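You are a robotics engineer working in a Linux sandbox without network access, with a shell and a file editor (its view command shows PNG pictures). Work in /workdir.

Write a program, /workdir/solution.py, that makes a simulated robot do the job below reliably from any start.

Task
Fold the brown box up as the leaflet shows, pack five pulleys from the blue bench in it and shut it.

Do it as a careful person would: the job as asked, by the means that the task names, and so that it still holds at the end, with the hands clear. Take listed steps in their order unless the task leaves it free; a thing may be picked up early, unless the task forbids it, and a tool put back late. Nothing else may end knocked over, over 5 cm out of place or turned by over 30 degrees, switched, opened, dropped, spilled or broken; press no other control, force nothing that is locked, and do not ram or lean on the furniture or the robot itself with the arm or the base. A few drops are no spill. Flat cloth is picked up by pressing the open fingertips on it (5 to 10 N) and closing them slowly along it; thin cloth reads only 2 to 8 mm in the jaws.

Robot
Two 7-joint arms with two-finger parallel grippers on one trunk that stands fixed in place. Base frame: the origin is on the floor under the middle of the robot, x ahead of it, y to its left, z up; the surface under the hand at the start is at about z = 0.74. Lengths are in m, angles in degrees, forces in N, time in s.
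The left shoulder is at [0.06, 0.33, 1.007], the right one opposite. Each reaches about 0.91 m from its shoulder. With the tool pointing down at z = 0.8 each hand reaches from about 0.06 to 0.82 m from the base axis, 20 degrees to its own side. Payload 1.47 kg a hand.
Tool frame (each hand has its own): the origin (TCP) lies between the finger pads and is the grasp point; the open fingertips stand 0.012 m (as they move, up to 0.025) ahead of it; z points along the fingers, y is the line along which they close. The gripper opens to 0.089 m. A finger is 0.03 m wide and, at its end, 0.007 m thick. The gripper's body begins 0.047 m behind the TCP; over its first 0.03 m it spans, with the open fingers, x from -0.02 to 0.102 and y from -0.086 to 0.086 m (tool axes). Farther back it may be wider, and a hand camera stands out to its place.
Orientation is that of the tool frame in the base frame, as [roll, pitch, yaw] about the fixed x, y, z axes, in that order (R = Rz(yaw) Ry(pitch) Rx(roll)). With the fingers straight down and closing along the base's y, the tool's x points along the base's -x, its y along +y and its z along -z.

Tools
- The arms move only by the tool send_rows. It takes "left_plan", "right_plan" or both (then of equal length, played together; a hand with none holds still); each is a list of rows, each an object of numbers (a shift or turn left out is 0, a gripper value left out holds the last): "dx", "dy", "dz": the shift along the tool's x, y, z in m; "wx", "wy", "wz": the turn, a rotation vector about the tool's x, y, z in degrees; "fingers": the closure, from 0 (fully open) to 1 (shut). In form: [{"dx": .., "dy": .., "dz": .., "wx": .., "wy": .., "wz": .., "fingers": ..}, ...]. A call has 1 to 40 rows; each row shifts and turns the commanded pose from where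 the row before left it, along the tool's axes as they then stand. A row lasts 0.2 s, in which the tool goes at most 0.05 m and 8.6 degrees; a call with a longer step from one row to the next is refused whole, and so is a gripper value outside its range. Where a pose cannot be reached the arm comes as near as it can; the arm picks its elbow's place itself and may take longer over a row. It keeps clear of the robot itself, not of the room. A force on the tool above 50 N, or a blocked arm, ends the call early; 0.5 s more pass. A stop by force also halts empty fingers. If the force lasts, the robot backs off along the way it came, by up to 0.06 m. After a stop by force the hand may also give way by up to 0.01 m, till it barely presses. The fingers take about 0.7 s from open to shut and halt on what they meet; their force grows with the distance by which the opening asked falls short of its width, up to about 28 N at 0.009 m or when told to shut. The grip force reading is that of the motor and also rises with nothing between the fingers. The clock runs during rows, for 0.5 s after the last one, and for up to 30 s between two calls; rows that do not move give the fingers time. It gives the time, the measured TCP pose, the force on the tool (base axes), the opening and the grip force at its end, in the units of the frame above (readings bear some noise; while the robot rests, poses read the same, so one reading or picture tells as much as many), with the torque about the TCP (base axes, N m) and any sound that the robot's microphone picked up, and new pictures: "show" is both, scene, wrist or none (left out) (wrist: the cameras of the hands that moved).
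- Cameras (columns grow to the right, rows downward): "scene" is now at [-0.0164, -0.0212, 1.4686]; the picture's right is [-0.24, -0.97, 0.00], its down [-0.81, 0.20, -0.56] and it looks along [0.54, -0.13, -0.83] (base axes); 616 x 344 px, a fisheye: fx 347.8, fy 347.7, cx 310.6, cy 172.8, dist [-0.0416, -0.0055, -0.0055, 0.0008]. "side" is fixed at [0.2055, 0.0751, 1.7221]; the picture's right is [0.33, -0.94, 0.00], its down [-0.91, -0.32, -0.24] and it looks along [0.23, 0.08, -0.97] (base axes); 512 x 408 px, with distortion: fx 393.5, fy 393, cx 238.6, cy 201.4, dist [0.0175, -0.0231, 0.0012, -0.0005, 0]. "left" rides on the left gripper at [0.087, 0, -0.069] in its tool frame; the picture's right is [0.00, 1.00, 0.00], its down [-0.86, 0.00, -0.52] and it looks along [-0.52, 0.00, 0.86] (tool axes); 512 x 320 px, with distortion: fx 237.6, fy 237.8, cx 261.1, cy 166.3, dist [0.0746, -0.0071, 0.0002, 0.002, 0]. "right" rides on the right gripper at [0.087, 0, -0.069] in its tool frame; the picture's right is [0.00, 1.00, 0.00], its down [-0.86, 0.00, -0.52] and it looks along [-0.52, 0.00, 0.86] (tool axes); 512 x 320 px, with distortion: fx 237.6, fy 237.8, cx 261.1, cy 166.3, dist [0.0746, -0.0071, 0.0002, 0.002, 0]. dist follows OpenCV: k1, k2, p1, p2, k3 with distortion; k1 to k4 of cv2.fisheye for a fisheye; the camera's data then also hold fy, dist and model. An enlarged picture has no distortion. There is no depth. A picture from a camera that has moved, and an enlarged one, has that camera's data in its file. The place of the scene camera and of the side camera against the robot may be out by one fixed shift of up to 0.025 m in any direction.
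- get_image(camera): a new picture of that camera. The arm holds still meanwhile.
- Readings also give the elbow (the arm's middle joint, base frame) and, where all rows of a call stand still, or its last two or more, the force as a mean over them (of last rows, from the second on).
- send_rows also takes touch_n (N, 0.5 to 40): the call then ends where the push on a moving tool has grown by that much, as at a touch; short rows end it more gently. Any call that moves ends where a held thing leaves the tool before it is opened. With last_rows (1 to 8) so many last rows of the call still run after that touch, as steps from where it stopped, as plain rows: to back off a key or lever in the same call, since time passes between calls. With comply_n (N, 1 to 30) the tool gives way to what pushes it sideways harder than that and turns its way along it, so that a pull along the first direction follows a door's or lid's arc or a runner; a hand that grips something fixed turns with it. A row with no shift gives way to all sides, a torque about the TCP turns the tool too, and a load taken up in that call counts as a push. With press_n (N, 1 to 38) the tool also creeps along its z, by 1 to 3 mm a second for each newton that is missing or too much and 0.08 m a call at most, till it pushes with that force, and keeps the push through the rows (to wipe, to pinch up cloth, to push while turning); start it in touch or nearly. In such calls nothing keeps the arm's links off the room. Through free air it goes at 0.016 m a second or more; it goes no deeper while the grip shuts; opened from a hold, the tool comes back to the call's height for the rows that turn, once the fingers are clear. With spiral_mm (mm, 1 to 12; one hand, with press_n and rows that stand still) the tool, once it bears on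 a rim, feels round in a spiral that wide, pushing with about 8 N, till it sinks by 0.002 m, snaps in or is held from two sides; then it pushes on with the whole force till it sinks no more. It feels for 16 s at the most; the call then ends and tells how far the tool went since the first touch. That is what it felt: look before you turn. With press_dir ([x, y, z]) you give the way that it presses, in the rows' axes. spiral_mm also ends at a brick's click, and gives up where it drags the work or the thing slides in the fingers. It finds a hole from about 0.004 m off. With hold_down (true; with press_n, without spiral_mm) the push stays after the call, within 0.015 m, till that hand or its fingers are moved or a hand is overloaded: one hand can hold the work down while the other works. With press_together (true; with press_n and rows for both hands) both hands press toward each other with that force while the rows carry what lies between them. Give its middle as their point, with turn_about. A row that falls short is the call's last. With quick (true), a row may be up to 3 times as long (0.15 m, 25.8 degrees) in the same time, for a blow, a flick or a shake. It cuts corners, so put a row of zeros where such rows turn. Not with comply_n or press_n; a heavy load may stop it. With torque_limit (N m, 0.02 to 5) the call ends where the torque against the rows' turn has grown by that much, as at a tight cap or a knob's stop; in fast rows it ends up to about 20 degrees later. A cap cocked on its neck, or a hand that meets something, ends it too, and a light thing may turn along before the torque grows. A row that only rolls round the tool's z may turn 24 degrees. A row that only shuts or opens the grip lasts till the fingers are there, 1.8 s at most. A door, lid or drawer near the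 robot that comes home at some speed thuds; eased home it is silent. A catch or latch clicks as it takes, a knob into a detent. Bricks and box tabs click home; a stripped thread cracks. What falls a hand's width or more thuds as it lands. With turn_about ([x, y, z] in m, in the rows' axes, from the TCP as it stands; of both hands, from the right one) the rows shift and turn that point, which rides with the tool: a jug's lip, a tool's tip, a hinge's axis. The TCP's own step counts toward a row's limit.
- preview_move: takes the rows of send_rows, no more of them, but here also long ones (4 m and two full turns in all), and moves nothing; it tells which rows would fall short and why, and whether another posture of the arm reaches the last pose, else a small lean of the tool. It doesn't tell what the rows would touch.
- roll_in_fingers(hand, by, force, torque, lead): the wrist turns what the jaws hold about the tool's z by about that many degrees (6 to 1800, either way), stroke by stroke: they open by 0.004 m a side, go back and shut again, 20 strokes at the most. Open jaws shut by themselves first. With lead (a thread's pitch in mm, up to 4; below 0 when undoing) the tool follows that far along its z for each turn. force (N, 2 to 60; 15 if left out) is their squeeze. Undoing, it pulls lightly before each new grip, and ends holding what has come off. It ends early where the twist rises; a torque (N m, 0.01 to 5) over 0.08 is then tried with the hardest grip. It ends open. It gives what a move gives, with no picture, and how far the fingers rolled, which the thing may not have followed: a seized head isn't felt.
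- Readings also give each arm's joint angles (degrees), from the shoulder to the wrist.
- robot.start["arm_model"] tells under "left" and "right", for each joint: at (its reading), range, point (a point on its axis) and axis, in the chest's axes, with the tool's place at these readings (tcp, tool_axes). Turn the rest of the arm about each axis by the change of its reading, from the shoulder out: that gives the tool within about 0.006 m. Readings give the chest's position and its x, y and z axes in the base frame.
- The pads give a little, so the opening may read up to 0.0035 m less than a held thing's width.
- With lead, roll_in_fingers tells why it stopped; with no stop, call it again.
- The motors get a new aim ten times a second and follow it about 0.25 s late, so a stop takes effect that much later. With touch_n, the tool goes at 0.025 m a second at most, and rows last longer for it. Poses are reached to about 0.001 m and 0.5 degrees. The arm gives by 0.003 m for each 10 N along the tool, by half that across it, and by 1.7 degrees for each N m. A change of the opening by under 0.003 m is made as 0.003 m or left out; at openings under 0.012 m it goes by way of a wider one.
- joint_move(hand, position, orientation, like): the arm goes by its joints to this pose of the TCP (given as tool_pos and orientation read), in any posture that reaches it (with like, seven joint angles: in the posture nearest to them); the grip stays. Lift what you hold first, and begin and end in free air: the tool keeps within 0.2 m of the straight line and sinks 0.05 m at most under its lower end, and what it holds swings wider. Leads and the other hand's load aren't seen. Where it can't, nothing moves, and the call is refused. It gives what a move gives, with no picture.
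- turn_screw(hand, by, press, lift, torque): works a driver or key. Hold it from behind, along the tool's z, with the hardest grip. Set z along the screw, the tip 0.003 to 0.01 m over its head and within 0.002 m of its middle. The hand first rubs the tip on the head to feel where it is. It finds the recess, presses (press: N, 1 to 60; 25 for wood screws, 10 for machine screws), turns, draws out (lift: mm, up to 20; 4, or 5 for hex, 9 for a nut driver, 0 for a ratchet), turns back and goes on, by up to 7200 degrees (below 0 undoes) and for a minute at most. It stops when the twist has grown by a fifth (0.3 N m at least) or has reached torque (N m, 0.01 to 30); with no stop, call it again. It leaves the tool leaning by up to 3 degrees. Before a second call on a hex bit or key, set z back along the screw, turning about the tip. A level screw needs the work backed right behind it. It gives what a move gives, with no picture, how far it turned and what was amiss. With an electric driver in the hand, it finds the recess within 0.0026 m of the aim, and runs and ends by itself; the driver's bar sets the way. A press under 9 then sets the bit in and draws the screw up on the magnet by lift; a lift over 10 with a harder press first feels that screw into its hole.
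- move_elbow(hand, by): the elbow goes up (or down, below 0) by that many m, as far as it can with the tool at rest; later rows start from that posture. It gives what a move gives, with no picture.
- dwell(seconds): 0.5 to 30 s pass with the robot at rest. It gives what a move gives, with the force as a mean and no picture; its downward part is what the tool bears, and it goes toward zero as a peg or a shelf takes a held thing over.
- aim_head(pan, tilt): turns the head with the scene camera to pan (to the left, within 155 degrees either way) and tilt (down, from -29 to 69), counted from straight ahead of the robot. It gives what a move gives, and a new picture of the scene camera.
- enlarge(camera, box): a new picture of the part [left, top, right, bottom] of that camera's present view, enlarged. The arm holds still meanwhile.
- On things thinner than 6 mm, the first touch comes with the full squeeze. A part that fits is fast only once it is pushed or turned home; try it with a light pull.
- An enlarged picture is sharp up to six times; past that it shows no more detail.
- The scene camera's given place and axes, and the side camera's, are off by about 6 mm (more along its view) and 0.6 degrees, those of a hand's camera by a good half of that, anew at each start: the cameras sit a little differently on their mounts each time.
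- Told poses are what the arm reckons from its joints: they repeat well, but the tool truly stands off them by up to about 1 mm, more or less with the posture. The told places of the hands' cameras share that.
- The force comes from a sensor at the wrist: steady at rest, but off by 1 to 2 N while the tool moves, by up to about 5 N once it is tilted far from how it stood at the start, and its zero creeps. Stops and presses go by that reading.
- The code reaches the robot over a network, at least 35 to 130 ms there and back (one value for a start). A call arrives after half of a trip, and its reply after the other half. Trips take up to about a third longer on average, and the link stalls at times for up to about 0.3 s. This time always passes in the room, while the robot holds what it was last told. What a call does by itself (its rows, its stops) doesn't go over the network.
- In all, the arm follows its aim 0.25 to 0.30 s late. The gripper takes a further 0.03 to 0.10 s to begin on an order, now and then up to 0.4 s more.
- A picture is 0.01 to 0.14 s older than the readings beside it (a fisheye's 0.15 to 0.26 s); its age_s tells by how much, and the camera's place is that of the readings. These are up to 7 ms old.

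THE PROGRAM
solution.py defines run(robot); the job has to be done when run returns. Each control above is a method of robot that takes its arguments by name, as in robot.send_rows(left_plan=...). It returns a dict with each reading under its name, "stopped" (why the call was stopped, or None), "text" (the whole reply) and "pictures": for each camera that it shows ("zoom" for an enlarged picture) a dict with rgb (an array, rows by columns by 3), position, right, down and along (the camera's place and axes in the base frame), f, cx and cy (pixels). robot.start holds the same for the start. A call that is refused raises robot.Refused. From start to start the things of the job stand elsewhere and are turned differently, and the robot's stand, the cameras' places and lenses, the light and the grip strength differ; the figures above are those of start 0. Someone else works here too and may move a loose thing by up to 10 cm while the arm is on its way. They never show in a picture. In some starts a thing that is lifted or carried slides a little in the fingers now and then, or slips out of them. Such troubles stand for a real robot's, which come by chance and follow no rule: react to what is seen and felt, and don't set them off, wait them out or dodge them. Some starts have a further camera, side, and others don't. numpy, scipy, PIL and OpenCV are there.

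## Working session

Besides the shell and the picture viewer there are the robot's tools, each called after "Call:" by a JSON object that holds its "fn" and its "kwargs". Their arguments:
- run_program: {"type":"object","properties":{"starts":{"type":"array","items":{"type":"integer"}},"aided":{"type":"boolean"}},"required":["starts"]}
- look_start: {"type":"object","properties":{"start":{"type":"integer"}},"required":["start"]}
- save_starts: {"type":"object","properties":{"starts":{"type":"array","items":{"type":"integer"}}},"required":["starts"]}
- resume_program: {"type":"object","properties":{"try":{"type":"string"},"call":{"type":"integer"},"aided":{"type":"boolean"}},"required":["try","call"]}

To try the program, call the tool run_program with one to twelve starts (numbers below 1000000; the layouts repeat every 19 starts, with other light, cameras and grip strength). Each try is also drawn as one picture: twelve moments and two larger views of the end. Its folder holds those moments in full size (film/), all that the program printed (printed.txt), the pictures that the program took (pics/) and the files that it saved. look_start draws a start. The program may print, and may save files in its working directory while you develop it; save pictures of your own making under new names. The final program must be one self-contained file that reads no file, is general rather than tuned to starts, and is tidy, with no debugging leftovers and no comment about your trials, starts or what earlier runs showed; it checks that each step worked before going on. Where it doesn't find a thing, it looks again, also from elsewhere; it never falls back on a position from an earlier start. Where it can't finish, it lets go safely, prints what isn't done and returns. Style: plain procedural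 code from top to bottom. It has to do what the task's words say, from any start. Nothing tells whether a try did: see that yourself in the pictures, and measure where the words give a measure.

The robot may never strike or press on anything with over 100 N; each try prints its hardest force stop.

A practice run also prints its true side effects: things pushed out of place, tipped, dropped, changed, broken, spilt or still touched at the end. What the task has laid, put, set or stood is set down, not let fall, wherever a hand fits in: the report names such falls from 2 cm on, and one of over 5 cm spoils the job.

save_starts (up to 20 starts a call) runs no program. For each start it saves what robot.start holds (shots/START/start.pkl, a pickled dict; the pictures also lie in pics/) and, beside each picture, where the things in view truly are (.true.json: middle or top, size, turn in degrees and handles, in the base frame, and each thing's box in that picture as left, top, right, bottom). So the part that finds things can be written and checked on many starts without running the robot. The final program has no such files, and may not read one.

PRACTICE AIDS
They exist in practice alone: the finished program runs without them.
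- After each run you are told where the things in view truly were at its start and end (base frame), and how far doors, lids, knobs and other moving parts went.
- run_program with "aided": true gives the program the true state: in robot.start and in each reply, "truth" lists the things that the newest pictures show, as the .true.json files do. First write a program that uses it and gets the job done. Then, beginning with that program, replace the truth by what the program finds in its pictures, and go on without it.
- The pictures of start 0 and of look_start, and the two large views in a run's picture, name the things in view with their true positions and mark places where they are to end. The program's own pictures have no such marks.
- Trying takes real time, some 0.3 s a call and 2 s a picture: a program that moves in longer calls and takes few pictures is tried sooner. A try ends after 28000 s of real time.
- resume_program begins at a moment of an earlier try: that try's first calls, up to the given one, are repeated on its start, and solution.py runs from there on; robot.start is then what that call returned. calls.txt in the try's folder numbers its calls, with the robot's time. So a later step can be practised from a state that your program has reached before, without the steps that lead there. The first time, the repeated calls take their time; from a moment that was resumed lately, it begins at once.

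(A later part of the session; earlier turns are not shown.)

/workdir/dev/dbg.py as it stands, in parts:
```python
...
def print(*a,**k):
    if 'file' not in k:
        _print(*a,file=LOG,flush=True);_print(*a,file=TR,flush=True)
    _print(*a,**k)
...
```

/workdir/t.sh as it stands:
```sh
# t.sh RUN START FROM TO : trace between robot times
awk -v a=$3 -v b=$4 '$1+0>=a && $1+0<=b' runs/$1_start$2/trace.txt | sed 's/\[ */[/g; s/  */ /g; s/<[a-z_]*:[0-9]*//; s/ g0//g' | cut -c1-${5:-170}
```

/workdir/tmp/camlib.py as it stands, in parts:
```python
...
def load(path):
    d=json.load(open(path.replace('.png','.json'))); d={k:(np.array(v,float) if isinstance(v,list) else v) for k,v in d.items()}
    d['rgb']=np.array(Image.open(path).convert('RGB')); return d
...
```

```bash
cd /workdir; cut -c1-150 runs/054_start21/log.txt; sh t.sh 054 21 80 112 170; cut -c1-150 runs/054_start24/log.txt | sed -n 4,14p
```

```text
found t15 box [504. 100.] 26.6 err [ 4.7 -0.7] -0.4
make_ready cpu0 bare0.000 t35 box [504. 100.] 26.6 err [ 4.7 -0.8] -0.4
make_ready cpu1 bare0.000 t54 box [377. 179.] 6.1 err [ 5.  -1.1] 0.1
calibrate_cameras cpu0 bare0.000 t64 box [378. 179.] 6.1 err [ 5.1 -1. ] 0.1
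calibrated 0.233 t64 box [373. 180.] 6.1 err [ 0.9 -0.4] 0.1
make_ready cpu0 bare0.000 t81 box [358. 180.] 3.7 err [ 0.9 -0.6] -0.3
make_ready cpu0 bare0.000 t97 box [357. 180.] 3.4 err [0.9 0.2] 0.4
make_ready cpu0 bare0.000 t112 box [356. 180.] 3.1 err [-0.1  0. ] 0.1
make_ready cpu0 bare0.000 t128 box [356. 180.] 3.1 err [0.9 0.1] 0.1
make_ready cpu0 bare0.000 t144 box [355. 180.] 2.9 err [1.  0.3] -0.1
make_ready cpu0 bare0.000 t159 box [355. 180.] 2.7 err [ 0.6 -0.3] -0.3
make_ready cpu0 bare0.000 t175 box [354. 180.] 2.5 err [ 0.8 -0.3] 0.5
make_ready cpu0 bare0.000 t190 box [354. 180.] 2.3 err [1.  0.5] 0.3
Stopped: the box could not be brought to its place. Not done: fold sides, fold ears, fold front wall, fold lid, pack pulleys, shut box.
DONE
81.1 watch:554 l [86.8 219.6 256.3] F[-0.1 0.3 -0.3] r [86.3 -200.2 256. ] F[-0.4 0.5 -0.4] 
85.2 drag_box:764 l [-0.7 200. 72.9] F[-0.2 0.2 0.2] r [12.3 -120.1 77.4] F[-0. -0.1 -0.6] 
88.5 drag_box:767 l [0.3 199.4 6.1] F[-0.2 0. 0. ] r [12.2 -118.1 11.5] F[0.1 -0.3 -0.3] 
89.9 drag_box:769 l [0.6 199.5 2.7] F[-4.3 -0.2 11.6] r [12.9 -118.3 7.6] F[-1.6 -2.1 7.3] 
92.1 drag_box:770 l [1.8 199.9 2.7] F[-3.1 -0.3 11. ] r [14.3 -116.6 7.9] F[3.2 0.2 4.2] 
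93.7 drag_box:771 l [0.6 199.1 103.4] F[-0.2 0.2 0.1] r [12. -117.8 108.7] F[0.2 -0.4 -1. ] 
96.9 watch:554 l [87.1 219.1 256.5] F[0.3 0. -0.3] r [86.8 -200.4 256.3] F[0.2 -0.2 -0.4] 
100.9 drag_box:764 l [-0.1 199.4 72.6] F[0.3 0.1 -0.3] r [12.4 -119.6 77.8] F[0.5 -0.4 -0.2] 
104.3 drag_box:767 l [0.4 199.5 6. ] F[0. 0.5 -0.1] r [12. -120.3 11.7] F[0.1 -0. -0.2] 
105.7 drag_box:769 l [0.3 199.6 3. ] F[-4.7 -0.2 11.9] r [12.2 -119.7 7.6] F[0.1 -1.3 4.8] 
107.9 drag_box:770 l [1.4 199.8 3. ] F[-3.2 -0.5 10.8] r [14.2 -118.2 8.1] F[3. 0.3 4. ] 
109.1 drag_box:771 l [0.3 199.5 103.2] F[0.1 0.2 0.2] r [12. -119.6 108.3] F[0.3 0.1 -0.7] 
calibrate_cameras cpu0 bare0.000 t98 box [457. 181.] 0.9 err [3.1 1.3] -0.1
calibrated 0.325 t98 box [454. 179.] 1.3 err [ 0.2 -0. ] 0.3
score_far_side cpu1 bare0.000 t132 box [456. 179.] 2.2 err [0.7 1.1] 0.2 fs=15/5
fold_side(-1,) cpu1 bare0.000 t173 box [458. 179.] 2.3 err [-0.2  0.5] 0.3 ns=-0/0 nfe=2/0 nbe=-0/0 fs=15/15
make_ready cpu0 bare0.000 t190 box [457. 178.] 2.2 err [-0. -0.] 0.2
make_ready cpu0 bare0.000 t206 box [457. 179.] 1.8 err [0.2 0. ] -0.2
fold_side(-1,) cpu1 bare0.000 t245 box [459. 179.] 2.3 err [-0.1  0.8] 0.3 ns=-0/0 nfe=1/0 nbe=0/0 fs=15/15
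make_ready cpu0 bare0.000 t263 box [456. 180.] 1.5 err [0.4 0. ] 0.5
fold_side(-1,) cpu2 bare0.000 t302 box [458. 180.] 1.8 err [ 0.3 -0.2] -0.2 ns=87/85 nfe=-12/-12 nbe=-11/-12 fs=15/15
fold_side(1,) cpu1 bare0.000 t343 box [459. 182.] 2.0 err [0.3 0.3] 0.0 ns=85/85 fs=86/85 ffe=-11/-9 fbe=-10/-9
fold_back_ear(1,) cpu1 bare0.000 t378 box [460. 183.] 2.0 err [0.1 0.6] 0.0 ns=86/85 fs=82/81 fbe=90/87
```

View /workdir/runs/054_start20/film.png

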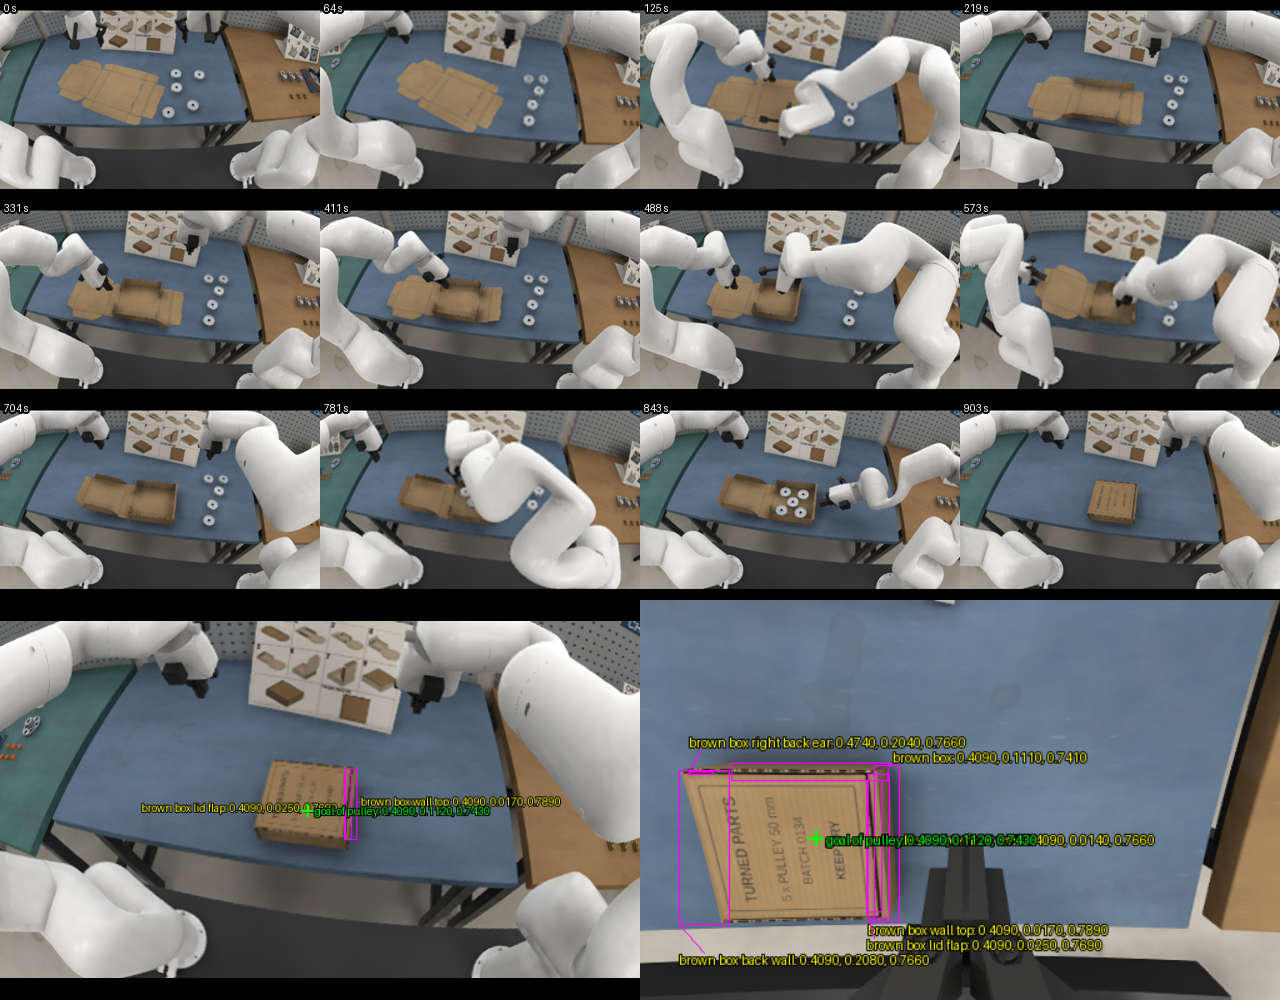

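```bash
cd /workdir && for d in runs/05[34]_start*; do grep -h "drag_box" $d/trace.txt | sed 's/\[ */[/g; s/  */ /g' | awk -v d=${d##*start} 'NR%5==3||NR%5==4{ match($0,/F\[[^]]*\]/); a=substr($0,RSTART,RLENGTH); r=substr($0,RSTART+RLENGTH); match(r,/F\[[^]]*\]/); printf "%s %s%s%s", (NR%5==3? d:" ->"), a, substr(r,RSTART,RLENGTH), (NR%5==4?"\n":"")}' | head -4; done | head -40; sh t.sh 054 24 143 170 170;  sh t.sh 054 24 272 296 170; python - <<'E'
import pickle,glob
for d in sorted(glob.glob('/workdir/runs/05[34]_start*')):
    fs=sorted(glob.glob(d+'/state_*.pkl'),key=lambda f:int(f.split('_')[-1][:-4]))
    print(d[-11:],round(pickle.load(open(fs[-1],'rb'))[4],4),end='; ')
E
```

```text
19 F[-4.4 -0.6 11.6]F[-0.3 -1.6 4.2] -> F[2.8 2.1 7.5]F[1.4 0.1 2.7]
19 F[-1.7 0.2 8.5]F[-2.7 -3.6 9.2] -> F[1. 3.4 7.9]F[-0.3 1.7 6.9]
23 F[-4.1 -0.9 10.3]F[-1.1 -0. 4.8] -> F[3.5 0.6 8.6]F[1.3 1.7 5.4]
23 F[-4.5 -1. 11. ]F[-1.3 -1.6 6.9] -> F[2.7 -1.3 6.8]F[0.5 -0.5 4.9]
23 F[-4.4 -0.8 11.2]F[-1.8 -1.1 6.6] -> F[0.1 4.4 9.4]F[-1.4 2.7 6.2]
28 F[-1.8 -2.2 8.4]F[0.1 -2.6 5.4] -> F[2.3 1.9 7.5]F[-0.7 2.2 6. ]
28 F[-3.5 -0.9 9.5]F[-1.2 -2.1 4.9] -> F[2.5 1.1 5.4]F[-1.9 0.3 4.2]
28 F[-3.8 -0.1 9.9]F[-1.6 -2.7 6.3] -> F[0.3 4. 7.8]F[0.7 1.4 6.3]
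31 F[-4.4 -1.4 11.6]F[-0.7 -2.1 5.6] -> F[2.3 1.2 6.7]F[1.4 0.8 4.7]
31 F[-3.9 -0.4 11.1]F[-2. -1. 6.4] -> F[-0.7 5.4 11.3]F[0.5 1.9 5.8]
35 F[-2.7 -0.1 8.4]F[-3.3 -2.2 6.9] -> F[-0.5 4.4 8.8]F[1.3 0.8 4.9]
35 F[-4.5 -0.7 11.5]F[-0.4 -3.7 7. ] -> F[2.6 -0.2 6.9]F[2.2 -2.4 6.1]
35 F[-4.1 -0.6 11.3]F[-1.2 -4. 8.6] -> F[1.4 3.3 6.3]F[0.9 0.7 6.6]
36 F[-2.6 -1.6 6.5]F[-0.1 -0.2 3.2] -> F[2.3 1.8 7.7]F[0.9 2.2 5. ]
36 F[-3.2 -0.3 7.8]F[-1.2 -2.6 6.5] -> F[0.3 2.9 6.2]F[0.1 1.5 4.9]
20 F[-2.5 -1.2 9.5]F[-1.1 -3.2 7. ] -> F[4.1 -0.3 7.8]F[-0.7 1.7 4.9]
20 F[-4.2 -1.1 12.2]F[-2.1 -2.9 7.3] -> F[3.9 -0.2 7.8]F[-2.3 0.4 5.8]
20 F[-4.9 -0.5 12.4]F[-2. -1.9 5.1] -> F[0.6 5.5 11.6]F[0.2 0.6 6. ]
21 F[-3.4 2.6 11.2]F[-3.4 -0.6 7. ] -> F[1.2 -2.8 8.3]F[2.7 -0.6 4.8]
21 F[-2.5 -0. 10.1]F[-1.7 -2.5 6.9] -> F[1.3 0. 7.9]F[3.6 -0.1 5.1]
21 F[-4.3 -0.2 11.6]F[-1.6 -2.1 7.3] -> F[-3.1 -0.3 11. ]F[3.2 0.2 4.2]
21 F[-4.7 -0.2 11.9]F[0.1 -1.3 4.8] -> F[-3.2 -0.5 10.8]F[3. 0.3 4. ]
22 F[-2.7 -1. 6.7]F[-0.5 -1.1 3. ] -> F[2.5 1.2 6.2]F[1.3 -0.3 3.2]
22 F[-3.9 -0.6 8.7]F[-1.3 -2.6 4. ] -> F[2.4 0.6 5. ]F[-2.2 -0.6 4.7]
22 F[-4. -0.5 10.1]F[-1. -2.9 5.3] -> F[-0.4 4.2 8.4]F[0.7 0.9 5.7]
24 F[-2.8 -0.7 6.8]F[0.4 -0.8 3.2] -> F[1.2 1.8 5.8]F[1. 1.1 3.5]
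24 F[-3.5 -0.5 9.7]F[-1.6 -1.3 4.6] -> F[-1.6 -1.7 9. ]F[1.8 0.3 3.4]
24 F[-4. -0.6 9.5]F[-1.2 -1.6 4.4] -> F[-2. -2.6 9. ]F[1.7 -0.5 2.9]
24 F[-2.5 -0.9 7.2]F[-1.6 -1.3 5. ] -> F[0. -1.4 6.1]F[2.2 0.5 4.2]
25 F[-3.5 -1.2 9.5]F[-1.6 -1.9 5.4] -> F[2.9 1.8 6.8]F[1.5 1.7 6. ]
25 F[-3.6 0.1 8.7]F[-2.1 -3.2 7.8] -> F[-0.5 3.9 7.1]F[0.1 2.4 6.1]
26 F[-3.7 -0.3 8.2]F[-1.4 -0.9 4.6] -> F[2.1 -1.7 6.7]F[1.7 -0.7 4.1]
26 F[-3.1 -0.6 9.3]F[-1.4 -2.7 6.1] -> F[0.8 3.5 6.8]F[0.3 0.9 5.8]
27 F[-3.1 -0.7 7.8]F[-1.3 -1.9 5.2] -> F[0.6 2.8 7. ]F[2.4 1.1 5.6]
27 F[-3.8 -0.2 9.1]F[0.2 -1.6 6.1] -> F[2.1 0.4 5.6]F[2.4 0.4 5.9]
27 F[-3.2 -0. 9.6]F[-0.6 -2.3 6.5] -> F[0.4 4.1 7.8]F[1.2 1.9 7.2]
29 F[-3. -1.6 8. ]F[0.9 -0.9 4.4] -> F[2.4 1. 5.7]F[-0.3 2.2 5.3]
29 F[-3.8 -0.2 8.5]F[-2. -3.5 8.6] -> F[0.1 3.3 7.1]F[0. 2.5 8.1]
143.7 pin:594 l [1.6 58. 7.1] F[-0.5 -1.9 27.2] r [76.3 -202.1 256.8] F[-0.1 0. -0.8] 
144.7 press:229 l [1.7 57.9 7. ] F[-3.9 -1.7 37.1] r [76. -202.1 256.9] F[0.2 -0. -0.5] 
147.8 fold_side:823 l [1.7 58. 7. ] F[-2.6 -2.1 34.2] r [-102.3 -34.5 65.7] F[-0.5 -0.2 -0.6] g89 
151.2 fold_side:823 l [1.9 58. 7. ] F[-2.8 -1.6 34.3] r [-104.2 -32.9 -2.1] F[0.1 -0.1 -0.1] g89 
152.5 fold_side:824 l [2. 58. 7.] F[-2.5 -1.6 34.4] r [-94.3 -32.9 -1. ] F[-6.2 -1.5 0.3] g89 
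156.2 fold_side:825 l [2.6 58.3 7. ] F[-1.5 -1.6 33.4] r [-11.9 -33.3 7.8] F[-0.1 0. -0.8] g89 
162.9 hold:224 l [2.9 58.3 7. ] F[-1.3 -1.4 33.5] r [-12. -33.4 7.9] F[-0.2 0.1 -0.6] g89 
165.6 fold_side:827 l [2.9 58.3 7. ] F[-1.4 -1.3 33.9] r [-55.6 -32.5 39.2] F[-0.3 0. -0.6] g89 
166.8 lift_hand:212 l [2.9 58.3 7. ] F[-1.3 -1.2 33.6] r [-56.4 -32.7 89.2] F[0. 0.5 -0.6] g89 
168.3 unpin:238 l [2.7 58.5 7.2] F[-2.9 -0.3 13.9] r [-55.8 -32.8 88.8] F[-0.3 0.2 -0.5] g89 
272.6 press:229 l [0.8 57.5 7. ] F[-12.3 -0.2 35.1] r [73.5 -201.5 257.1] F[-0.4 0. 0.4] 
273.4 pin:594 l [0.8 57.5 7.1] F[0.4 -1.4 27.2] r [73.9 -201.5 256.9] F[-0.3 0.3 0.4] 
274.5 press:229 l [0.8 57.5 7. ] F[-3.3 -1.2 37.1] r [73.7 -201.5 257. ] F[-0.3 0.1 0.4] 
277.6 fold_side:823 l [0.9 57.5 7. ] F[-1.9 -2. 33.7] r [-103.4 -33.4 66.7] F[-0.2 -0.1 0.1] g89 
281.1 fold_side:823 l [1. 57.5 7. ] F[-2.2 -1. 34.9] r [-103.9 -33.1 -1.7] F[-1. 0. 0.1] g89 
282.4 fold_side:824 l [1. 57.5 7. ] F[-1.9 -1.4 34.2] r [-93.2 -32.9 -1.3] F[-4.1 0. -0.8] g89 
286.1 fold_side:825 l [2.2 57.8 7. ] F[-0.8 -1.1 35.5] r [-15.8 -31.4 16.9] F[-6.7 -4.1 13.7] g89 
292.7 hold:224 l [2.4 57.8 7. ] F[-0.4 -1.2 34.8] r [-14.1 -31.8 14.8] F[-4.4 -2.2 10.2] g89 
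295.4 fold_side:827 l [2.4 57.8 7. ] F[-1.2 -1.3 35.9] r [-55.8 -33.6 38.9] F[-0.8 0.3 -0.5] g89 
053_start19 0.2742; 053_start23 0.2174; 053_start28 0.3249; 053_start31 0.224; 053_start35 0.2235; 053_start36 0.3734; 054_start20 0.2763; 054_start21 0.2199; 054_start22 0.3231; 054_start24 0.3243; 054_start25 0.3238; 054_start26 0.324; 054_start27 0.3227; 054_start29 0.324; 
```

```bash
cd /workdir && ls && wc -l dev/*.py && cat b.sh l.sh t.sh && cat dev/core.py
```

```text
__pycache__
b.sh
dev
l.sh
old
p.sh
pics
q.sh
runs
shots
solution.py
start0
t.sh
tmp
  283 dev/core.py
   73 dev/dbg.py
   25 dev/e1.py
   22 dev/e2.py
   14 dev/e3.py
   38 dev/kin.py
  128 dev/lib0.py
    7 dev/m1.py
    8 dev/m2.py
   14 dev/m3.py
  113 dev/main.py
  460 dev/steps.py
  298 dev/vision.py
 1483 total
cat dev/core.py dev/vision.py dev/steps.py dev/dbg.py dev/main.py $1 > solution.py; python -m py_compile solution.py
# l.sh RUN : compact logs of all starts of a run
for d in runs/$1_start*; do echo "== $d $(grep -c 'passed its limit\|was blocked' $d/trace.txt) hard stops"; cut -c1-${2:-170} $d/log.txt | sed 's/cpu[0-9]* //; s/bare0.000 //; s/ err \[[^]]*\] [-0-9.]*//' | awk '
/broken off|Stopped|The box is|Traceback|Error|END/ {print "\n  " $0; next}
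/^DONE|^calibrate|^found/ {next}
{n=$1; sub(/\(1,\)/,"+",n); sub(/\(-1,\)/,"-",n); gsub(/fold_|score_|crease_/,"",n); printf "%s ", n; if (n ~ /shut|wing|flap/) printf "[%s] ", $NF; if (n ~ /shut/) printf "%s %s ", $(NF-2), $(NF-1)}'; done
# t.sh RUN START FROM TO : trace between robot times
awk -v a=$3 -v b=$4 '$1+0>=a && $1+0<=b' runs/$1_start$2/trace.txt | sed 's/\[ */[/g; s/  */ /g; s/<[a-z_]*:[0-9]*//; s/ g0//g' | cut -c1-${5:-170}
import itertools
import math
from contextlib import suppress
from types import SimpleNamespace

import cv2
import numpy as np
from scipy.optimize import least_squares
from scipy.spatial import cKDTree
from scipy.spatial.transform import Rotation

# The blank in its own frame: u away from the robot, v toward the lid, z up from the bench.
BENCH_Z = 0.74
CARD = 0.003
SIDE_HINGE, SIDE_WIDTH = 0.0915, 0.049
FRONT_EAR_HINGE, FRONT_EAR_LENGTH = -0.0928, 0.060
BACK_EAR_HINGE, BACK_EAR_LENGTH = 0.0935, 0.055
WALL_HINGE, WALL_HEIGHT, WALL_TOP, INNER_WALL = 0.0965, 0.048, 0.007, 0.047
LID_LENGTH, FLAP_LENGTH = 0.183, 0.040
WING_HINGE, WING_WIDTH = 0.087, 0.040
LID_END = WALL_HINGE + WALL_HEIGHT + LID_LENGTH
PULLEY_COUNT, PULLEY_RADIUS, PULLEY_HEIGHT = 5, 0.025, 0.018

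# Where the work is done: the blank's overhang at the bench's edge, and the box's y before and after the front wall.
OVERHANG, BLANK_Y, BOX_Y = 0.015, 0.18, 0.11

# The gripper in its tool frame.
OPEN, SHUT = 0.0, 1.0
SHUT_TIP, OPEN_TIP = 0.0243, 0.0115
FINGER_HALF_WIDTH, FINGER_THICKNESS, HALF_GAP = 0.015, 0.0065, 0.0445
TIP = np.array([0, 0, SHUT_TIP])
GIVE = np.array([0.00085, 0.00085, 0.0003])

U, V, Z = np.eye(3)
HANDS = ("left", "right")
CAMERAS = ("scene", *HANDS)
S = SimpleNamespace()


class Failed(Exception):
    """A step that could not be finished."""


class OutOfReach(Failed):
    """A move that fell short."""


def sin(degrees):
    return math.sin(math.radians(degrees))


def cos(degrees):
    return math.cos(math.radians(degrees))


def turn(axis, degrees):
    return Rotation.from_rotvec(np.asarray(axis, float) * math.radians(degrees)).as_matrix()


def angle_between(a, b):
    return math.degrees(Rotation.from_matrix(a.T @ b).magnitude())


# ---------------------------------------------------------------- readings and frames

def note(reply):
    S.now.update(reply)
    S.clicks += reply["text"].count("click")
    return reply


def pose(hand):
    return (np.array(S.now[hand + "_tool_pos"]),
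            Rotation.from_euler("xyz", S.now[hand + "_orientation"], degrees=True).as_matrix())


def force(hand):
    """The force on the tool in the box's axes."""
    return S.axes.T @ np.array(S.now[hand + "_wrist_force"])


def resync(hand):
    """Takes the commanded pose from the readings, less what the arm gives under its load."""
    position, axes = pose(hand)
    load = axes.T @ np.array(S.now[hand + "_wrist_force"])
    S.aim[hand] = (position - axes @ (np.array([0.00015, 0.00015, 0.0003]) * load), axes)


def set_box(x, y, yaw):
    S.origin, S.yaw, S.axes = np.array([x, y, BENCH_Z]), yaw, turn(Z, yaw)


def box_place():
    return np.array([*S.origin[:2], S.yaw])


def lid_frame(slope):
    """Takes the blank's frame along with the raised lid, so that the lid lies flat in it."""
    hinge = np.array([0, WALL_HINGE, CARD / 2])
    fixed = to_world(hinge)
    S.axes = S.axes @ turn(U, slope)
    S.origin = fixed - S.axes @ hinge


def to_world(point):
    return S.origin + S.axes @ np.asarray(point, float)


def grip_axes(yaw, lean_u=0, lean_v=0):
    """Fingers down, the camera turned from the robot's side by yaw, the wrist leaning toward +u and +v."""
    return turn(V, lean_u) @ turn(U, -lean_v) @ turn(Z, yaw) @ np.diag([-1.0, 1.0, -1.0])


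def at(point, axes, fingers=None, part=TIP):
    """The waypoint that puts a part of the gripper at a point, both given in the box's frame."""
    return to_world(np.asarray(point, float) - axes @ part), S.axes @ axes, fingers


def above(spot, height, axes, fingers=None):
    """The waypoint that puts the grasp point over a spot of the bench, both given in the base frame."""
    return np.array([spot[0], spot[1], BENCH_Z + height]), axes, fingers


def closure(gap):
    return 1 - gap / (2 * HALF_GAP)


def where(hand, part=TIP):
    position, axes = pose(hand)
    return S.axes.T @ (position + axes @ part - S.origin)


def lowest_part(axes):
    """The point of the shut fingertips that meets a level surface first."""
    down = axes.T @ -Z
    corner = np.array([FINGER_HALF_WIDTH - 0.002, FINGER_THICKNESS, 0])
    return TIP + corner * np.sign(np.round(down, 2))


def touching(point, normal, axes, depth=0.0):
    """The waypoint at which the shut fingertips press, by a depth, on a surface at a point."""
    corners = np.array([[x, sense * y, z] for x in (-0.013, 0.013) for sense in (-1, 1) for y, z in ((FINGER_THICKNESS, 0), (0.012, -0.007))])
    return at(point + (max(-corners @ (axes.T @ normal)) - depth) * normal, axes, SHUT)


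# ---------------------------------------------------------------- moving

def rows_through(start, waypoints, counts):
    position, axes = start
    rows = []
    for (goal, goal_axes, fingers), count in zip(waypoints, counts):
        spin = Rotation.from_matrix(axes.T @ goal_axes).as_rotvec() / count
        for _ in range(count):
            values = [*(axes.T @ (goal - position) / count), *np.degrees(spin)]
            rows.append(dict(zip(("dx", "dy", "dz", "wx", "wy", "wz"), map(float, values))))
            if fingers is not None:
                rows[-1]["fingers"] = float(fingers)
            axes = axes @ Rotation.from_rotvec(spin).as_matrix()
        position = goal
    return rows


def move_hands(plans, step=0.045, **options):
    """Moves one hand or both through equally many waypoints; tells whether a touch ended the move."""
    counts = None
    for hand, waypoints in plans.items():
        poses = [S.aim[hand]] + list(waypoints)
        needed = [max(1, math.ceil(max(np.linalg.norm(b[0] - a[0]) / step, angle_between(a[1], b[1]) / 8) - 1e-6))
                  for a, b in zip(poses, poses[1:])]
        counts = needed if counts is None else np.maximum(counts, needed)
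    rows = {hand: rows_through(S.aim[hand], waypoints, counts) for hand, waypoints in plans.items()}
    for first in range(0, sum(counts), 40):
        reply = note(S.robot.send_rows(**{hand + "_plan": r[first:first + 40] for hand, r in rows.items()}, **options))
        short = [line for line in reply["text"].split("\n") if "out of reach" in line]
        if short or reply["stopped"]:
            for hand in plans:
                resync(hand)
            if reply["stopped"] and "touch_n" not in options:
                raise Failed(reply["stopped"])
            if short:
                raise OutOfReach(short[0])
            return True
    for hand, waypoints in plans.items():
        S.aim[hand] = waypoints[-1][:2]
    return False


def move(hand, waypoints, **options):
    return move_hands({hand: waypoints}, **options)


def moved(hand, offset, fingers=None):
    """The waypoint at an offset, in the box's axes, from where the hand is told to be."""
    position, axes = S.aim[hand]
    return position + S.axes @ np.asarray(offset, float), axes, fingers


def feel_to(hand, waypoint):
    """Goes slowly to a waypoint that should lie in free air."""
    if move(hand, [waypoint], touch_n=7):
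        raise Failed("the fingers met something on their way")


def approach(hand, waypoint, height=0.07):
    """Comes down on a waypoint from above, taking the commanded pose afresh from the readings on the way."""
    move(hand, [(waypoint[0] + height * Z, *waypoint[1:])])
    S.aim[hand] = pose(hand)
    feel_to(hand, waypoint)


def lift_hand(hand, height=0.08):
    move(hand, [moved(hand, height * Z)])
    S.aim[hand] = pose(hand)


def swing(hand, pivot, axis, angle, **options):
    """Carries the hand round an axis through a pivot, both given in the box's frame."""
    (position, axes), pivot = S.aim[hand], to_world(pivot)
    turns = [turn(S.axes @ axis, a) for a in np.linspace(0, angle, math.ceil(abs(angle) / 6) + 1)[1:]]
    move(hand, [(pivot + rotation @ (position - pivot), rotation @ axes, None) for rotation in turns], step=0.03, **options)


def hold(seconds):
    note(S.robot.dwell(seconds=seconds))


def press(hand, newtons, rows=6, **options):
    down = S.aim[hand][1].T @ -Z
    reply = note(S.robot.send_rows(**{hand + "_plan": [{}] * rows}, press_n=newtons, press_dir=down.tolist(), **options))
    resync(hand)
    if reply["stopped"]:
        raise Failed(reply["stopped"])


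def unpin(hand):
    """Eases a pressing hand off the way it took up its load, so that the card stays where it is."""
    if hand in S.pins:
        move(hand, [moved(hand, S.pins.pop(hand))], step=0.004)


def forward_kinematics(hand, angles):
    arm = S.arms[hand]
    rotation, shift = np.eye(3), np.zeros(3)
    for angle, zero, point, axis in zip(angles, arm["at"], np.array(arm["point"]), arm["axis"]):
        joint = turn(axis, angle - zero)
        shift = shift + rotation @ (point - joint @ point)
        rotation = rotation @ joint
    return S.chest + shift + rotation @ arm["tcp"], rotation @ np.array(arm["tool_axes"]).T


def posture(hand, position, axes):
    """Joint angles for a pose, with the elbow straight up and the wrist least twisted."""
    def error(free):
        reached, reached_axes = forward_kinematics(hand, np.insert(free, 2, 0))
        return np.r_[reached - position, 0.3 * Rotation.from_matrix(reached_axes @ axes.T).as_rotvec()]

    reach = position - S.chest - S.arms[hand]["point"][0]
    swing = math.degrees(math.atan2(reach[1], reach[0])) * (1 if hand == "right" else -1)
    limits = np.delete(S.arms[hand]["range"], 2, axis=0).T
    fits = [least_squares(error, [swing, 0, 110, 0, 70, roll], bounds=limits, max_nfev=30) for roll in (-110, 0, 110)]
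    best = min(fits, key=lambda fit: 1e6 * fit.cost + abs(fit.x[3]) / 100)
    return np.insert(best.x, 2, 0)


def travel(hand, waypoint):
    """Goes by the joints to a pose in free air, which also brings the elbow back to its place."""
    position, axes, _ = waypoint
    reply = note(S.robot.joint_move(hand=hand, position=position.tolist(),
                                    orientation=Rotation.from_matrix(axes).as_euler("xyz", degrees=True).tolist(),
                                    like=posture(hand, position, axes).tolist()))
    S.aim[hand] = pose(hand)
    if reply["stopped"]:
        raise Failed(reply["stopped"])


def begin(robot):
    S.robot, S.now = robot, dict(robot.start)
    S.arms, S.chest = robot.start["arm_model"], np.array(robot.start["chest position"])
    S.aim = {hand: pose(hand) for hand in HANDS}
    S.mounts = {camera: np.zeros(6) for camera in CAMERAS}
    S.bench_warmth, S.folds, S.pins, S.clicks = {}, {}, {}, 0
    S.edge, S.goal, S.views = 0.0, None, []
    set_box(0.45, BLANK_Y, 0)
```

```bash
cd /workdir && cat dev/vision.py
```

```text
# ---------------------------------------------------------------- the model of the blank

def both_ways(half):
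    return list(half) + [(-u, v) for u, v in reversed(half)]


def blank_panels():
    """For each panel: the panel that carries it, the way it points when flat, and its outline from the hinge on."""
    top, inner = -WALL_HINGE - WALL_HEIGHT, -WALL_HINGE - WALL_HEIGHT - WALL_TOP
    lid = WALL_HINGE + WALL_HEIGHT
    panels = {
        "base": (None, None, both_ways([(SIDE_HINGE, -WALL_HINGE), (SIDE_HINGE, WALL_HINGE)])),
        "front wall": ("base", -V, both_ways([(0.0935, -WALL_HINGE), (0.0935, top)])),
        "wall top": ("front wall", -V, both_ways([(0.090, top), (0.090, inner)])),
        "inner wall": ("wall top", -V, both_ways([(0.0895, inner), (0.087, inner - INNER_WALL)])),
        "back wall": ("base", V, both_ways([(0.092, WALL_HINGE), (0.092, lid)])),
        "lid": ("back wall", V, both_ways([(WING_HINGE, lid), (WING_HINGE, LID_END)])),
        "flap": ("lid", V, both_ways([(0.082, LID_END), (0.070, LID_END + FLAP_LENGTH)])),
    }
    rim, wing = SIDE_HINGE + SIDE_WIDTH, WING_HINGE + WING_WIDTH
    outlines = {
        "side": [(SIDE_HINGE, FRONT_EAR_HINGE), (rim, FRONT_EAR_HINGE), (rim, BACK_EAR_HINGE), (SIDE_HINGE, BACK_EAR_HINGE)],
        "front ear": [(0.095, FRONT_EAR_HINGE), (0.095, -0.1528), (0.128, -0.1528), (0.138, -0.1328), (0.138, FRONT_EAR_HINGE)],
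        "back ear": [(0.095, BACK_EAR_HINGE), (0.095, 0.1485), (0.128, 0.1485), (0.138, 0.1285), (0.138, BACK_EAR_HINGE)],
        "wing": [(WING_HINGE, 0.153), (0.102, 0.156), (0.113, 0.168), (0.122, 0.183), (wing, 0.197), (wing, 0.305), (WING_HINGE, 0.321)],
    }
    for side, name in SIDES.items():
        for part, carrier, flat in (("side", "base", side * U), ("front ear", name + " side", -V),
                                    ("back ear", name + " side", V), ("wing", "lid", side * U)):
            panels[f"{name} {part}"] = (carrier, flat, [(side * u, v) for u, v in outlines[part]])
    return {name: (carrier, flat, np.c_[outline, np.full(len(outline), CARD / 2)]) for name, (carrier, flat, outline) in panels.items()}


SIDES = {-1: "near", 1: "far"}
PANELS = blank_panels()


def folded_panels(place, folds):
    """The corners of each panel's two faces in the base frame, with the box at a place and folded by the given angles."""
    frames, faces = {}, []
    for name, (carrier, flat, outline) in PANELS.items():
        if carrier is None:
            frames[name] = (turn(Z, place[2]), np.array([place[0], place[1], BENCH_Z]))
        else:
            rotation, shift = frames[carrier]
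            fold = turn(np.cross(flat, Z), folds.get(name, 0))
            frames[name] = (rotation @ fold, shift + rotation @ (outline[0] - fold @ outline[0]))
        rotation, shift = frames[name]
        faces.append(np.array([outline - CARD / 2 * Z, outline + CARD / 2 * Z]) @ rotation.T + shift)
    return faces


def edge_samples():
    """Points along all edges, each as two corners (counted over all panels) and its share of the way between them."""
    samples, first = [], 0
    for _, _, outline in PANELS.values():
        for a in range(len(outline)):
            b = (a + 1) % len(outline)
            count = round(np.linalg.norm(outline[b] - outline[a]) / 0.007)
            samples += [(first + a, first + b, (k + 0.5) / count) for k in range(count)]
        first += len(outline)
    a, b, share = zip(*samples)
    return np.array(a), np.array(b), np.array(share)[:, None]


EDGE_FROM, EDGE_TO, EDGE_SHARE = edge_samples()


def edge_points(faces, slide=0.0):
    corners = np.concatenate(faces, axis=1)
    return corners[:, EDGE_FROM] + (EDGE_SHARE + slide) * (corners[:, EDGE_TO] - corners[:, EDGE_FROM])


# ---------------------------------------------------------------- seeing

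BLUE, BROWN = 0.09, 0.27
MOUNT_SPREAD = {"scene": [0.015] * 3 + [0.6] * 3, "left": [0.004] * 3 + [0.35] * 3, "right": [0.004] * 3 + [0.35] * 3}


def view_of(camera, picture):
    """A picture with its warmth: red against blue, counted from the blue of the bench."""
    rgb = cv2.GaussianBlur(picture["rgb"].astype(np.float32), (0, 0), 0.8)
    warmth = (rgb[..., 0] - rgb[..., 2]) / (rgb[..., 0] + rgb[..., 2] + 10)
    warmth -= S.bench_warmth.setdefault(camera, np.median(warmth[warmth < np.percentile(warmth, 8) + 0.05]))
    sign = np.float32(warmth < BLUE) - np.float32(warmth > BROWN)
    return SimpleNamespace(camera=camera, warmth=warmth, sign=sign, light=rgb.mean(axis=2), **picture)


def snapshot(camera):
    return view_of(camera, S.robot.get_image(camera=camera)["pictures"][camera])


def project(view, points):
    """The pixels at which points show. A mount is a camera's shift and turn from where it is told to be."""
    mount = S.mounts[view.camera]
    local = ((points - view.position) @ np.array([view.right, view.down, view.along]).T - mount[:3]) @ turn(mount[3:], 1)
    flat = local[..., :2] / np.maximum(local[..., 2:], 1e-3)
    radius = np.linalg.norm(flat, axis=-1, keepdims=True) + 1e-9
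    k = view.dist
    if view.model == "fisheye":
        angle = np.arctan(radius)
        flat = flat * angle / radius * np.polyval([*k[3::-1], 1], angle ** 2)
    else:
        flat = flat * np.minimum(1, 2.5 / radius)
        square = np.minimum(radius, 2.5) ** 2
        flat = flat * (np.polyval([k[4], k[1], k[0], 1], square) + 2 * flat @ [[k[3]], [k[2]]]) + square * [k[3], k[2]]
    return flat * [view.f, view.fy] + [view.cx, view.cy]


def sample(image, pixels, outside=np.nan):
    pixels = pixels.astype(np.float32)
    return cv2.remap(image, pixels[..., 0], pixels[..., 1], cv2.INTER_LINEAR, borderValue=outside)


def bench_grid(xs, ys, height):
    return np.stack(np.broadcast_arrays(xs[:, None], ys, BENCH_Z + height), axis=-1)


def silhouette(view, faces):
    mask = np.zeros(view.warmth.shape, np.uint8)
    for corners in faces:
        cv2.fillConvexPoly(mask, cv2.convexHull(np.round(16 * project(view, corners.reshape(-1, 3))).astype(np.int32)), 1, shift=4)
    return mask.astype(np.float32)


def match_outline(view, faces, reach):
    """Pairs points of the model's outline with the nearest change from card to bench, up to a reach away."""
    points = edge_points(faces)
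    pixels = project(view, points)
    along = project(view, edge_points(faces, 0.01))[0] - pixels[0]
    normal = along[:, ::-1] * [1, -1] / (np.linalg.norm(along, axis=1, keepdims=True) + 1e-9)
    index, normal = np.tile(np.arange(len(normal)), 2), np.r_[normal, -normal]
    face = np.argmax(np.sum(pixels[:, index] * normal, axis=2), axis=0)
    pixels = pixels[face, index]
    steps = np.arange(-40, 40.1, 0.5)
    rays = pixels[:, None] + steps[:, None] * normal[:, None]
    covered = sample(silhouette(view, faces), rays[:, np.isin(steps, (2, 4))], 1).max(axis=1) > 0.2
    warmth = sample(view.warmth, rays)
    inside, outside, here, ahead = warmth[:, :-11], warmth[:, 11:], warmth[:, 5:-6], warmth[:, 6:-5]
    middle = (inside + outside) / 2
    crossing = (inside > BROWN) & (outside < BLUE) & (here >= middle) & (ahead < middle)
    offsets = np.where(crossing, steps[5:-6] + 0.5 * (here - middle) / np.maximum(here - ahead, 1e-6), np.inf)
    offset = offsets[np.arange(len(offsets)), np.argmin(np.abs(offsets), axis=1)]
    scale = np.linalg.norm(points[face, index] - view.position, axis=1) / view.f
    good = ~covered & (np.abs(offset) * scale < reach)
    return face[good], index[good], normal[good], (np.sum(pixels * normal, axis=1) + offset)[good]


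def fit_box(views, loose, calibrate=(), reach=0.025):
    """Fits the model's outline to pictures: its place, the loose folds and the mounts of the named cameras."""
    guess = np.r_[box_place(), [S.folds.get(name, 0) for name in loose], np.zeros(6 * len(calibrate))]
    spread = np.r_[0.03, 0.03, 6, np.full(len(loose), 5), [value for camera in calibrate for value in MOUNT_SPREAD[camera]]]

    def adopt(change):
        values = guess + change * spread
        set_box(*values[:3])
        S.folds.update(zip(loose, values[3:]))
        S.mounts.update(zip(calibrate, values[3 + len(loose):].reshape(-1, 6)))
        return folded_panels(box_place(), S.folds)

    def errors(change, matches):
        points = edge_points(adopt(change))
        return np.concatenate([change] + [np.sum(project(view, points[face, index]) * normal, axis=1) - seen
                                          for view, (face, index, normal, seen) in zip(views, matches)])

    change = np.r_[np.zeros(3 + len(loose)), [value for camera in calibrate for value in S.mounts[camera] / MOUNT_SPREAD[camera]]]
    for span in np.geomspace(reach, 0.003, 5):
        faces = adopt(change)
        matches = [match_outline(view, faces, span) for view in views]
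        change = least_squares(errors, change, args=(matches,), loss="soft_l1", max_nfev=8, ftol=1e-4).x
    return int(np.sum(np.abs(errors(change, matches)[len(change):]) < 1.5))


def search_box(view):
    """Finds the box anywhere on the bench, to a centimetre or two; tells how well it fits there (0 to 1)."""
    cell = 0.005
    xs, ys = np.arange(-0.2, 1.3, cell), np.arange(-0.9, 1.2, cell)
    warmth = sample(view.warmth, project(view, bench_grid(xs, ys, CARD)))
    brown, blue = np.float32(warmth > BROWN), np.float32(warmth < BLUE)
    middle, best = S.origin[:2], 0
    for yaw in range(-75, 76, 3):
        shape = np.zeros((191, 191), np.uint8)
        for corners in folded_panels((*middle, yaw), S.folds):
            rays = corners[0] - view.position
            shadow = view.position[:2] + rays[:, :2] * (BENCH_Z - view.position[2]) / rays[:, 2:] - middle
            cv2.fillConvexPoly(shape, np.round(shadow[:, ::-1] / cell + 95).astype(np.int32), 1)
        rim = cv2.dilate(shape, np.ones((9, 9))) - shape
        score = cv2.filter2D(brown, -1, np.float32(shape / shape.sum())) * cv2.filter2D(blue, -1, np.float32(rim / rim.sum()))
        row, column = np.unravel_index(np.argmax(score), score.shape)
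        if score[row, column] > best:
            best = score[row, column]
            set_box(xs[row], ys[column], yaw)
    return best


def bare_share(view):
    """The share of the model's silhouette in which the bench shows instead of card."""
    card = cv2.erode(silhouette(view, folded_panels(box_place(), S.folds)), np.ones((3, 3)))
    return np.sum(card * (view.warmth < BLUE / 2)) / max(card.sum(), 1)


def mismatch(views, folds):
    """By how many pixels the model covers more bench than card. The floor before the bench is brown too and does not count."""
    floor = [bench_grid(S.edge - np.array([0, 0.15]), y + np.array([0, 0.1]), 0) for y in np.arange(-0.2, 0.7, 0.1)]
    faces = folded_panels(box_place(), folds) + floor
    return sum(np.sum(silhouette(view, faces) * view.sign) for view in views)


def scan_fold(views, name):
    """The angle of a fold that suits the pictures best; the present one, unless another is clearly better."""
    def cost(change):
        return (100 + 2 * abs(change)) * (change != 0) + mismatch(views, {**S.folds, name: S.folds[name] + change})

    return S.folds[name] + min(np.arange(-round(max(S.folds[name], 0) / 10) - 1, 3) * 10, key=cost)


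def disc(radius, cell, hole=0.0):
    steps = np.arange(-round(radius / cell), round(radius / cell) + 1) * cell
    distance = np.hypot(steps[:, None], steps)
    shape = np.float32((distance <= radius) & (distance >= hole))
    return shape / shape.sum()


def find_pulleys(views):
    """The middles of the pulleys: grey discs of their size with a dark bore. Earlier views count first."""
    cell, fine = 0.002, 0.0005
    xs, ys, steps = np.arange(0.1, 0.9, cell), np.arange(-0.6, 0.6, cell), np.arange(-48, 49) * fine
    found = []
    for view in views:
        warmth = sample(view.warmth, project(view, bench_grid(xs, ys, PULLEY_HEIGHT / 2)))
        grey, clear = np.float32((warmth > 0.06) & (warmth < BROWN)), np.float32((warmth <= 0.06) | (warmth >= BROWN))
        score = cv2.filter2D(grey, -1, disc(0.022, cell)) * cv2.filter2D(clear, -1, disc(0.040, cell, 0.034))
        while score.max() > 0.7:
            row, column = np.unravel_index(np.argmax(score), score.shape)
            fit = score[row, column]
            cv2.circle(score, (int(column), int(row)), round(0.04 / cell), 0, -1)
            light = sample(view.light, project(view, bench_grid(xs[row] + steps, ys[column] + steps, PULLEY_HEIGHT)))
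            bore = cv2.filter2D(light, -1, disc(0.004, fine)) / cv2.filter2D(light, -1, disc(0.012, fine, 0.008))
            bore = np.nan_to_num(bore, nan=1)[24:-24, 24:-24]
            middle = np.array([xs[row], ys[column]]) + steps[24:-24][list(np.unravel_index(np.argmin(bore), bore.shape))]
            if bore.min() < (0.7 if fit > 0.85 else 0.4) and all(np.linalg.norm(middle - other) > 0.04 for other in found):
                found.append(middle)
    return found


def find_bench_edge(views):
    """The x of the bench's front edge, seen from above."""
    xs, ys = np.arange(0.12, S.origin[0], 0.001), np.arange(-0.15, 0.55, 0.005)
    fronts = []
    for view in views:
        warmth = sample(view.warmth, project(view, bench_grid(xs, ys, 0)))
        blue = cv2.erode(np.uint8(warmth < BLUE), np.ones((15, 1)), anchor=(0, 0))
        first = np.argmax(blue, axis=0)
        fronts += [xs[row] for column, row in enumerate(first) if row > 3 and np.isfinite(warmth[row - 4, column])]
    fronts = np.array(fronts)
    support = np.sum(np.abs(fronts[:, None] - fronts) < 0.004, axis=1)
    if len(fronts) == 0 or support.max() < 15:
        raise Failed("the bench's edge is not in view")
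    return float(np.mean(fronts[np.abs(fronts - fronts[np.argmax(support)]) < 0.004]))


def watch():
    """Takes both hands up to where their cameras overlook the work, and gives the views of all cameras."""
    x = min(S.origin[0] + 0.08, 0.56)
    ys = {"left": np.clip(S.origin[1] + 0.22, 0.3, 0.55), "right": np.clip(S.origin[1] - 0.2, -0.15, 0)}
    posts = {hand: above((x, ys[hand]), 0.28, grip_axes(180, -15), SHUT) for hand in HANDS}
    for hand in HANDS:
        unpin(hand)
    try:
        move_hands({hand: [above(S.aim[hand][0], max(S.aim[hand][0][2] - BENCH_Z, 0.16), S.aim[hand][1]), posts[hand]] for hand in HANDS})
    except OutOfReach:
        for hand in HANDS:
            with suppress(OutOfReach):
                move(hand, [above(S.aim[hand][0], 0.25, S.aim[hand][1], SHUT)])
            travel(hand, posts[hand])
    S.aim = {hand: pose(hand) for hand in HANDS}
    S.views = [snapshot(camera) for camera in CAMERAS]
    return S.views


def locate(expected):
    """Measures the box's place and the named folds, each of which lies between its last and its expected angle."""
    views, place, before = watch(), box_place(), S.folds
    fits = []
    for share, search in itertools.product((1, 0.6, 0) if expected else (1,), (False, True)):
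        set_box(*place)
        S.folds = {**before, **{name: share * angle + (1 - share) * before.get(name, 0) for name, angle in expected.items()}}
        if not search or bare_share(views[0]) > 0.03 and search_box(views[0]):
            fit_box(views, list(expected))
            fits.append((mismatch(views, S.folds) + 300 * (share < 1), box_place(), S.folds))
    _, place, S.folds = min(fits, key=lambda fit: fit[0])
    set_box(*place)
    scanned = {name: scan_fold(views, name) for name in expected}
    if any(angle != S.folds[name] for name, angle in scanned.items()):
        S.folds.update(scanned)
        fit_box(views, list(expected))
    return views
```

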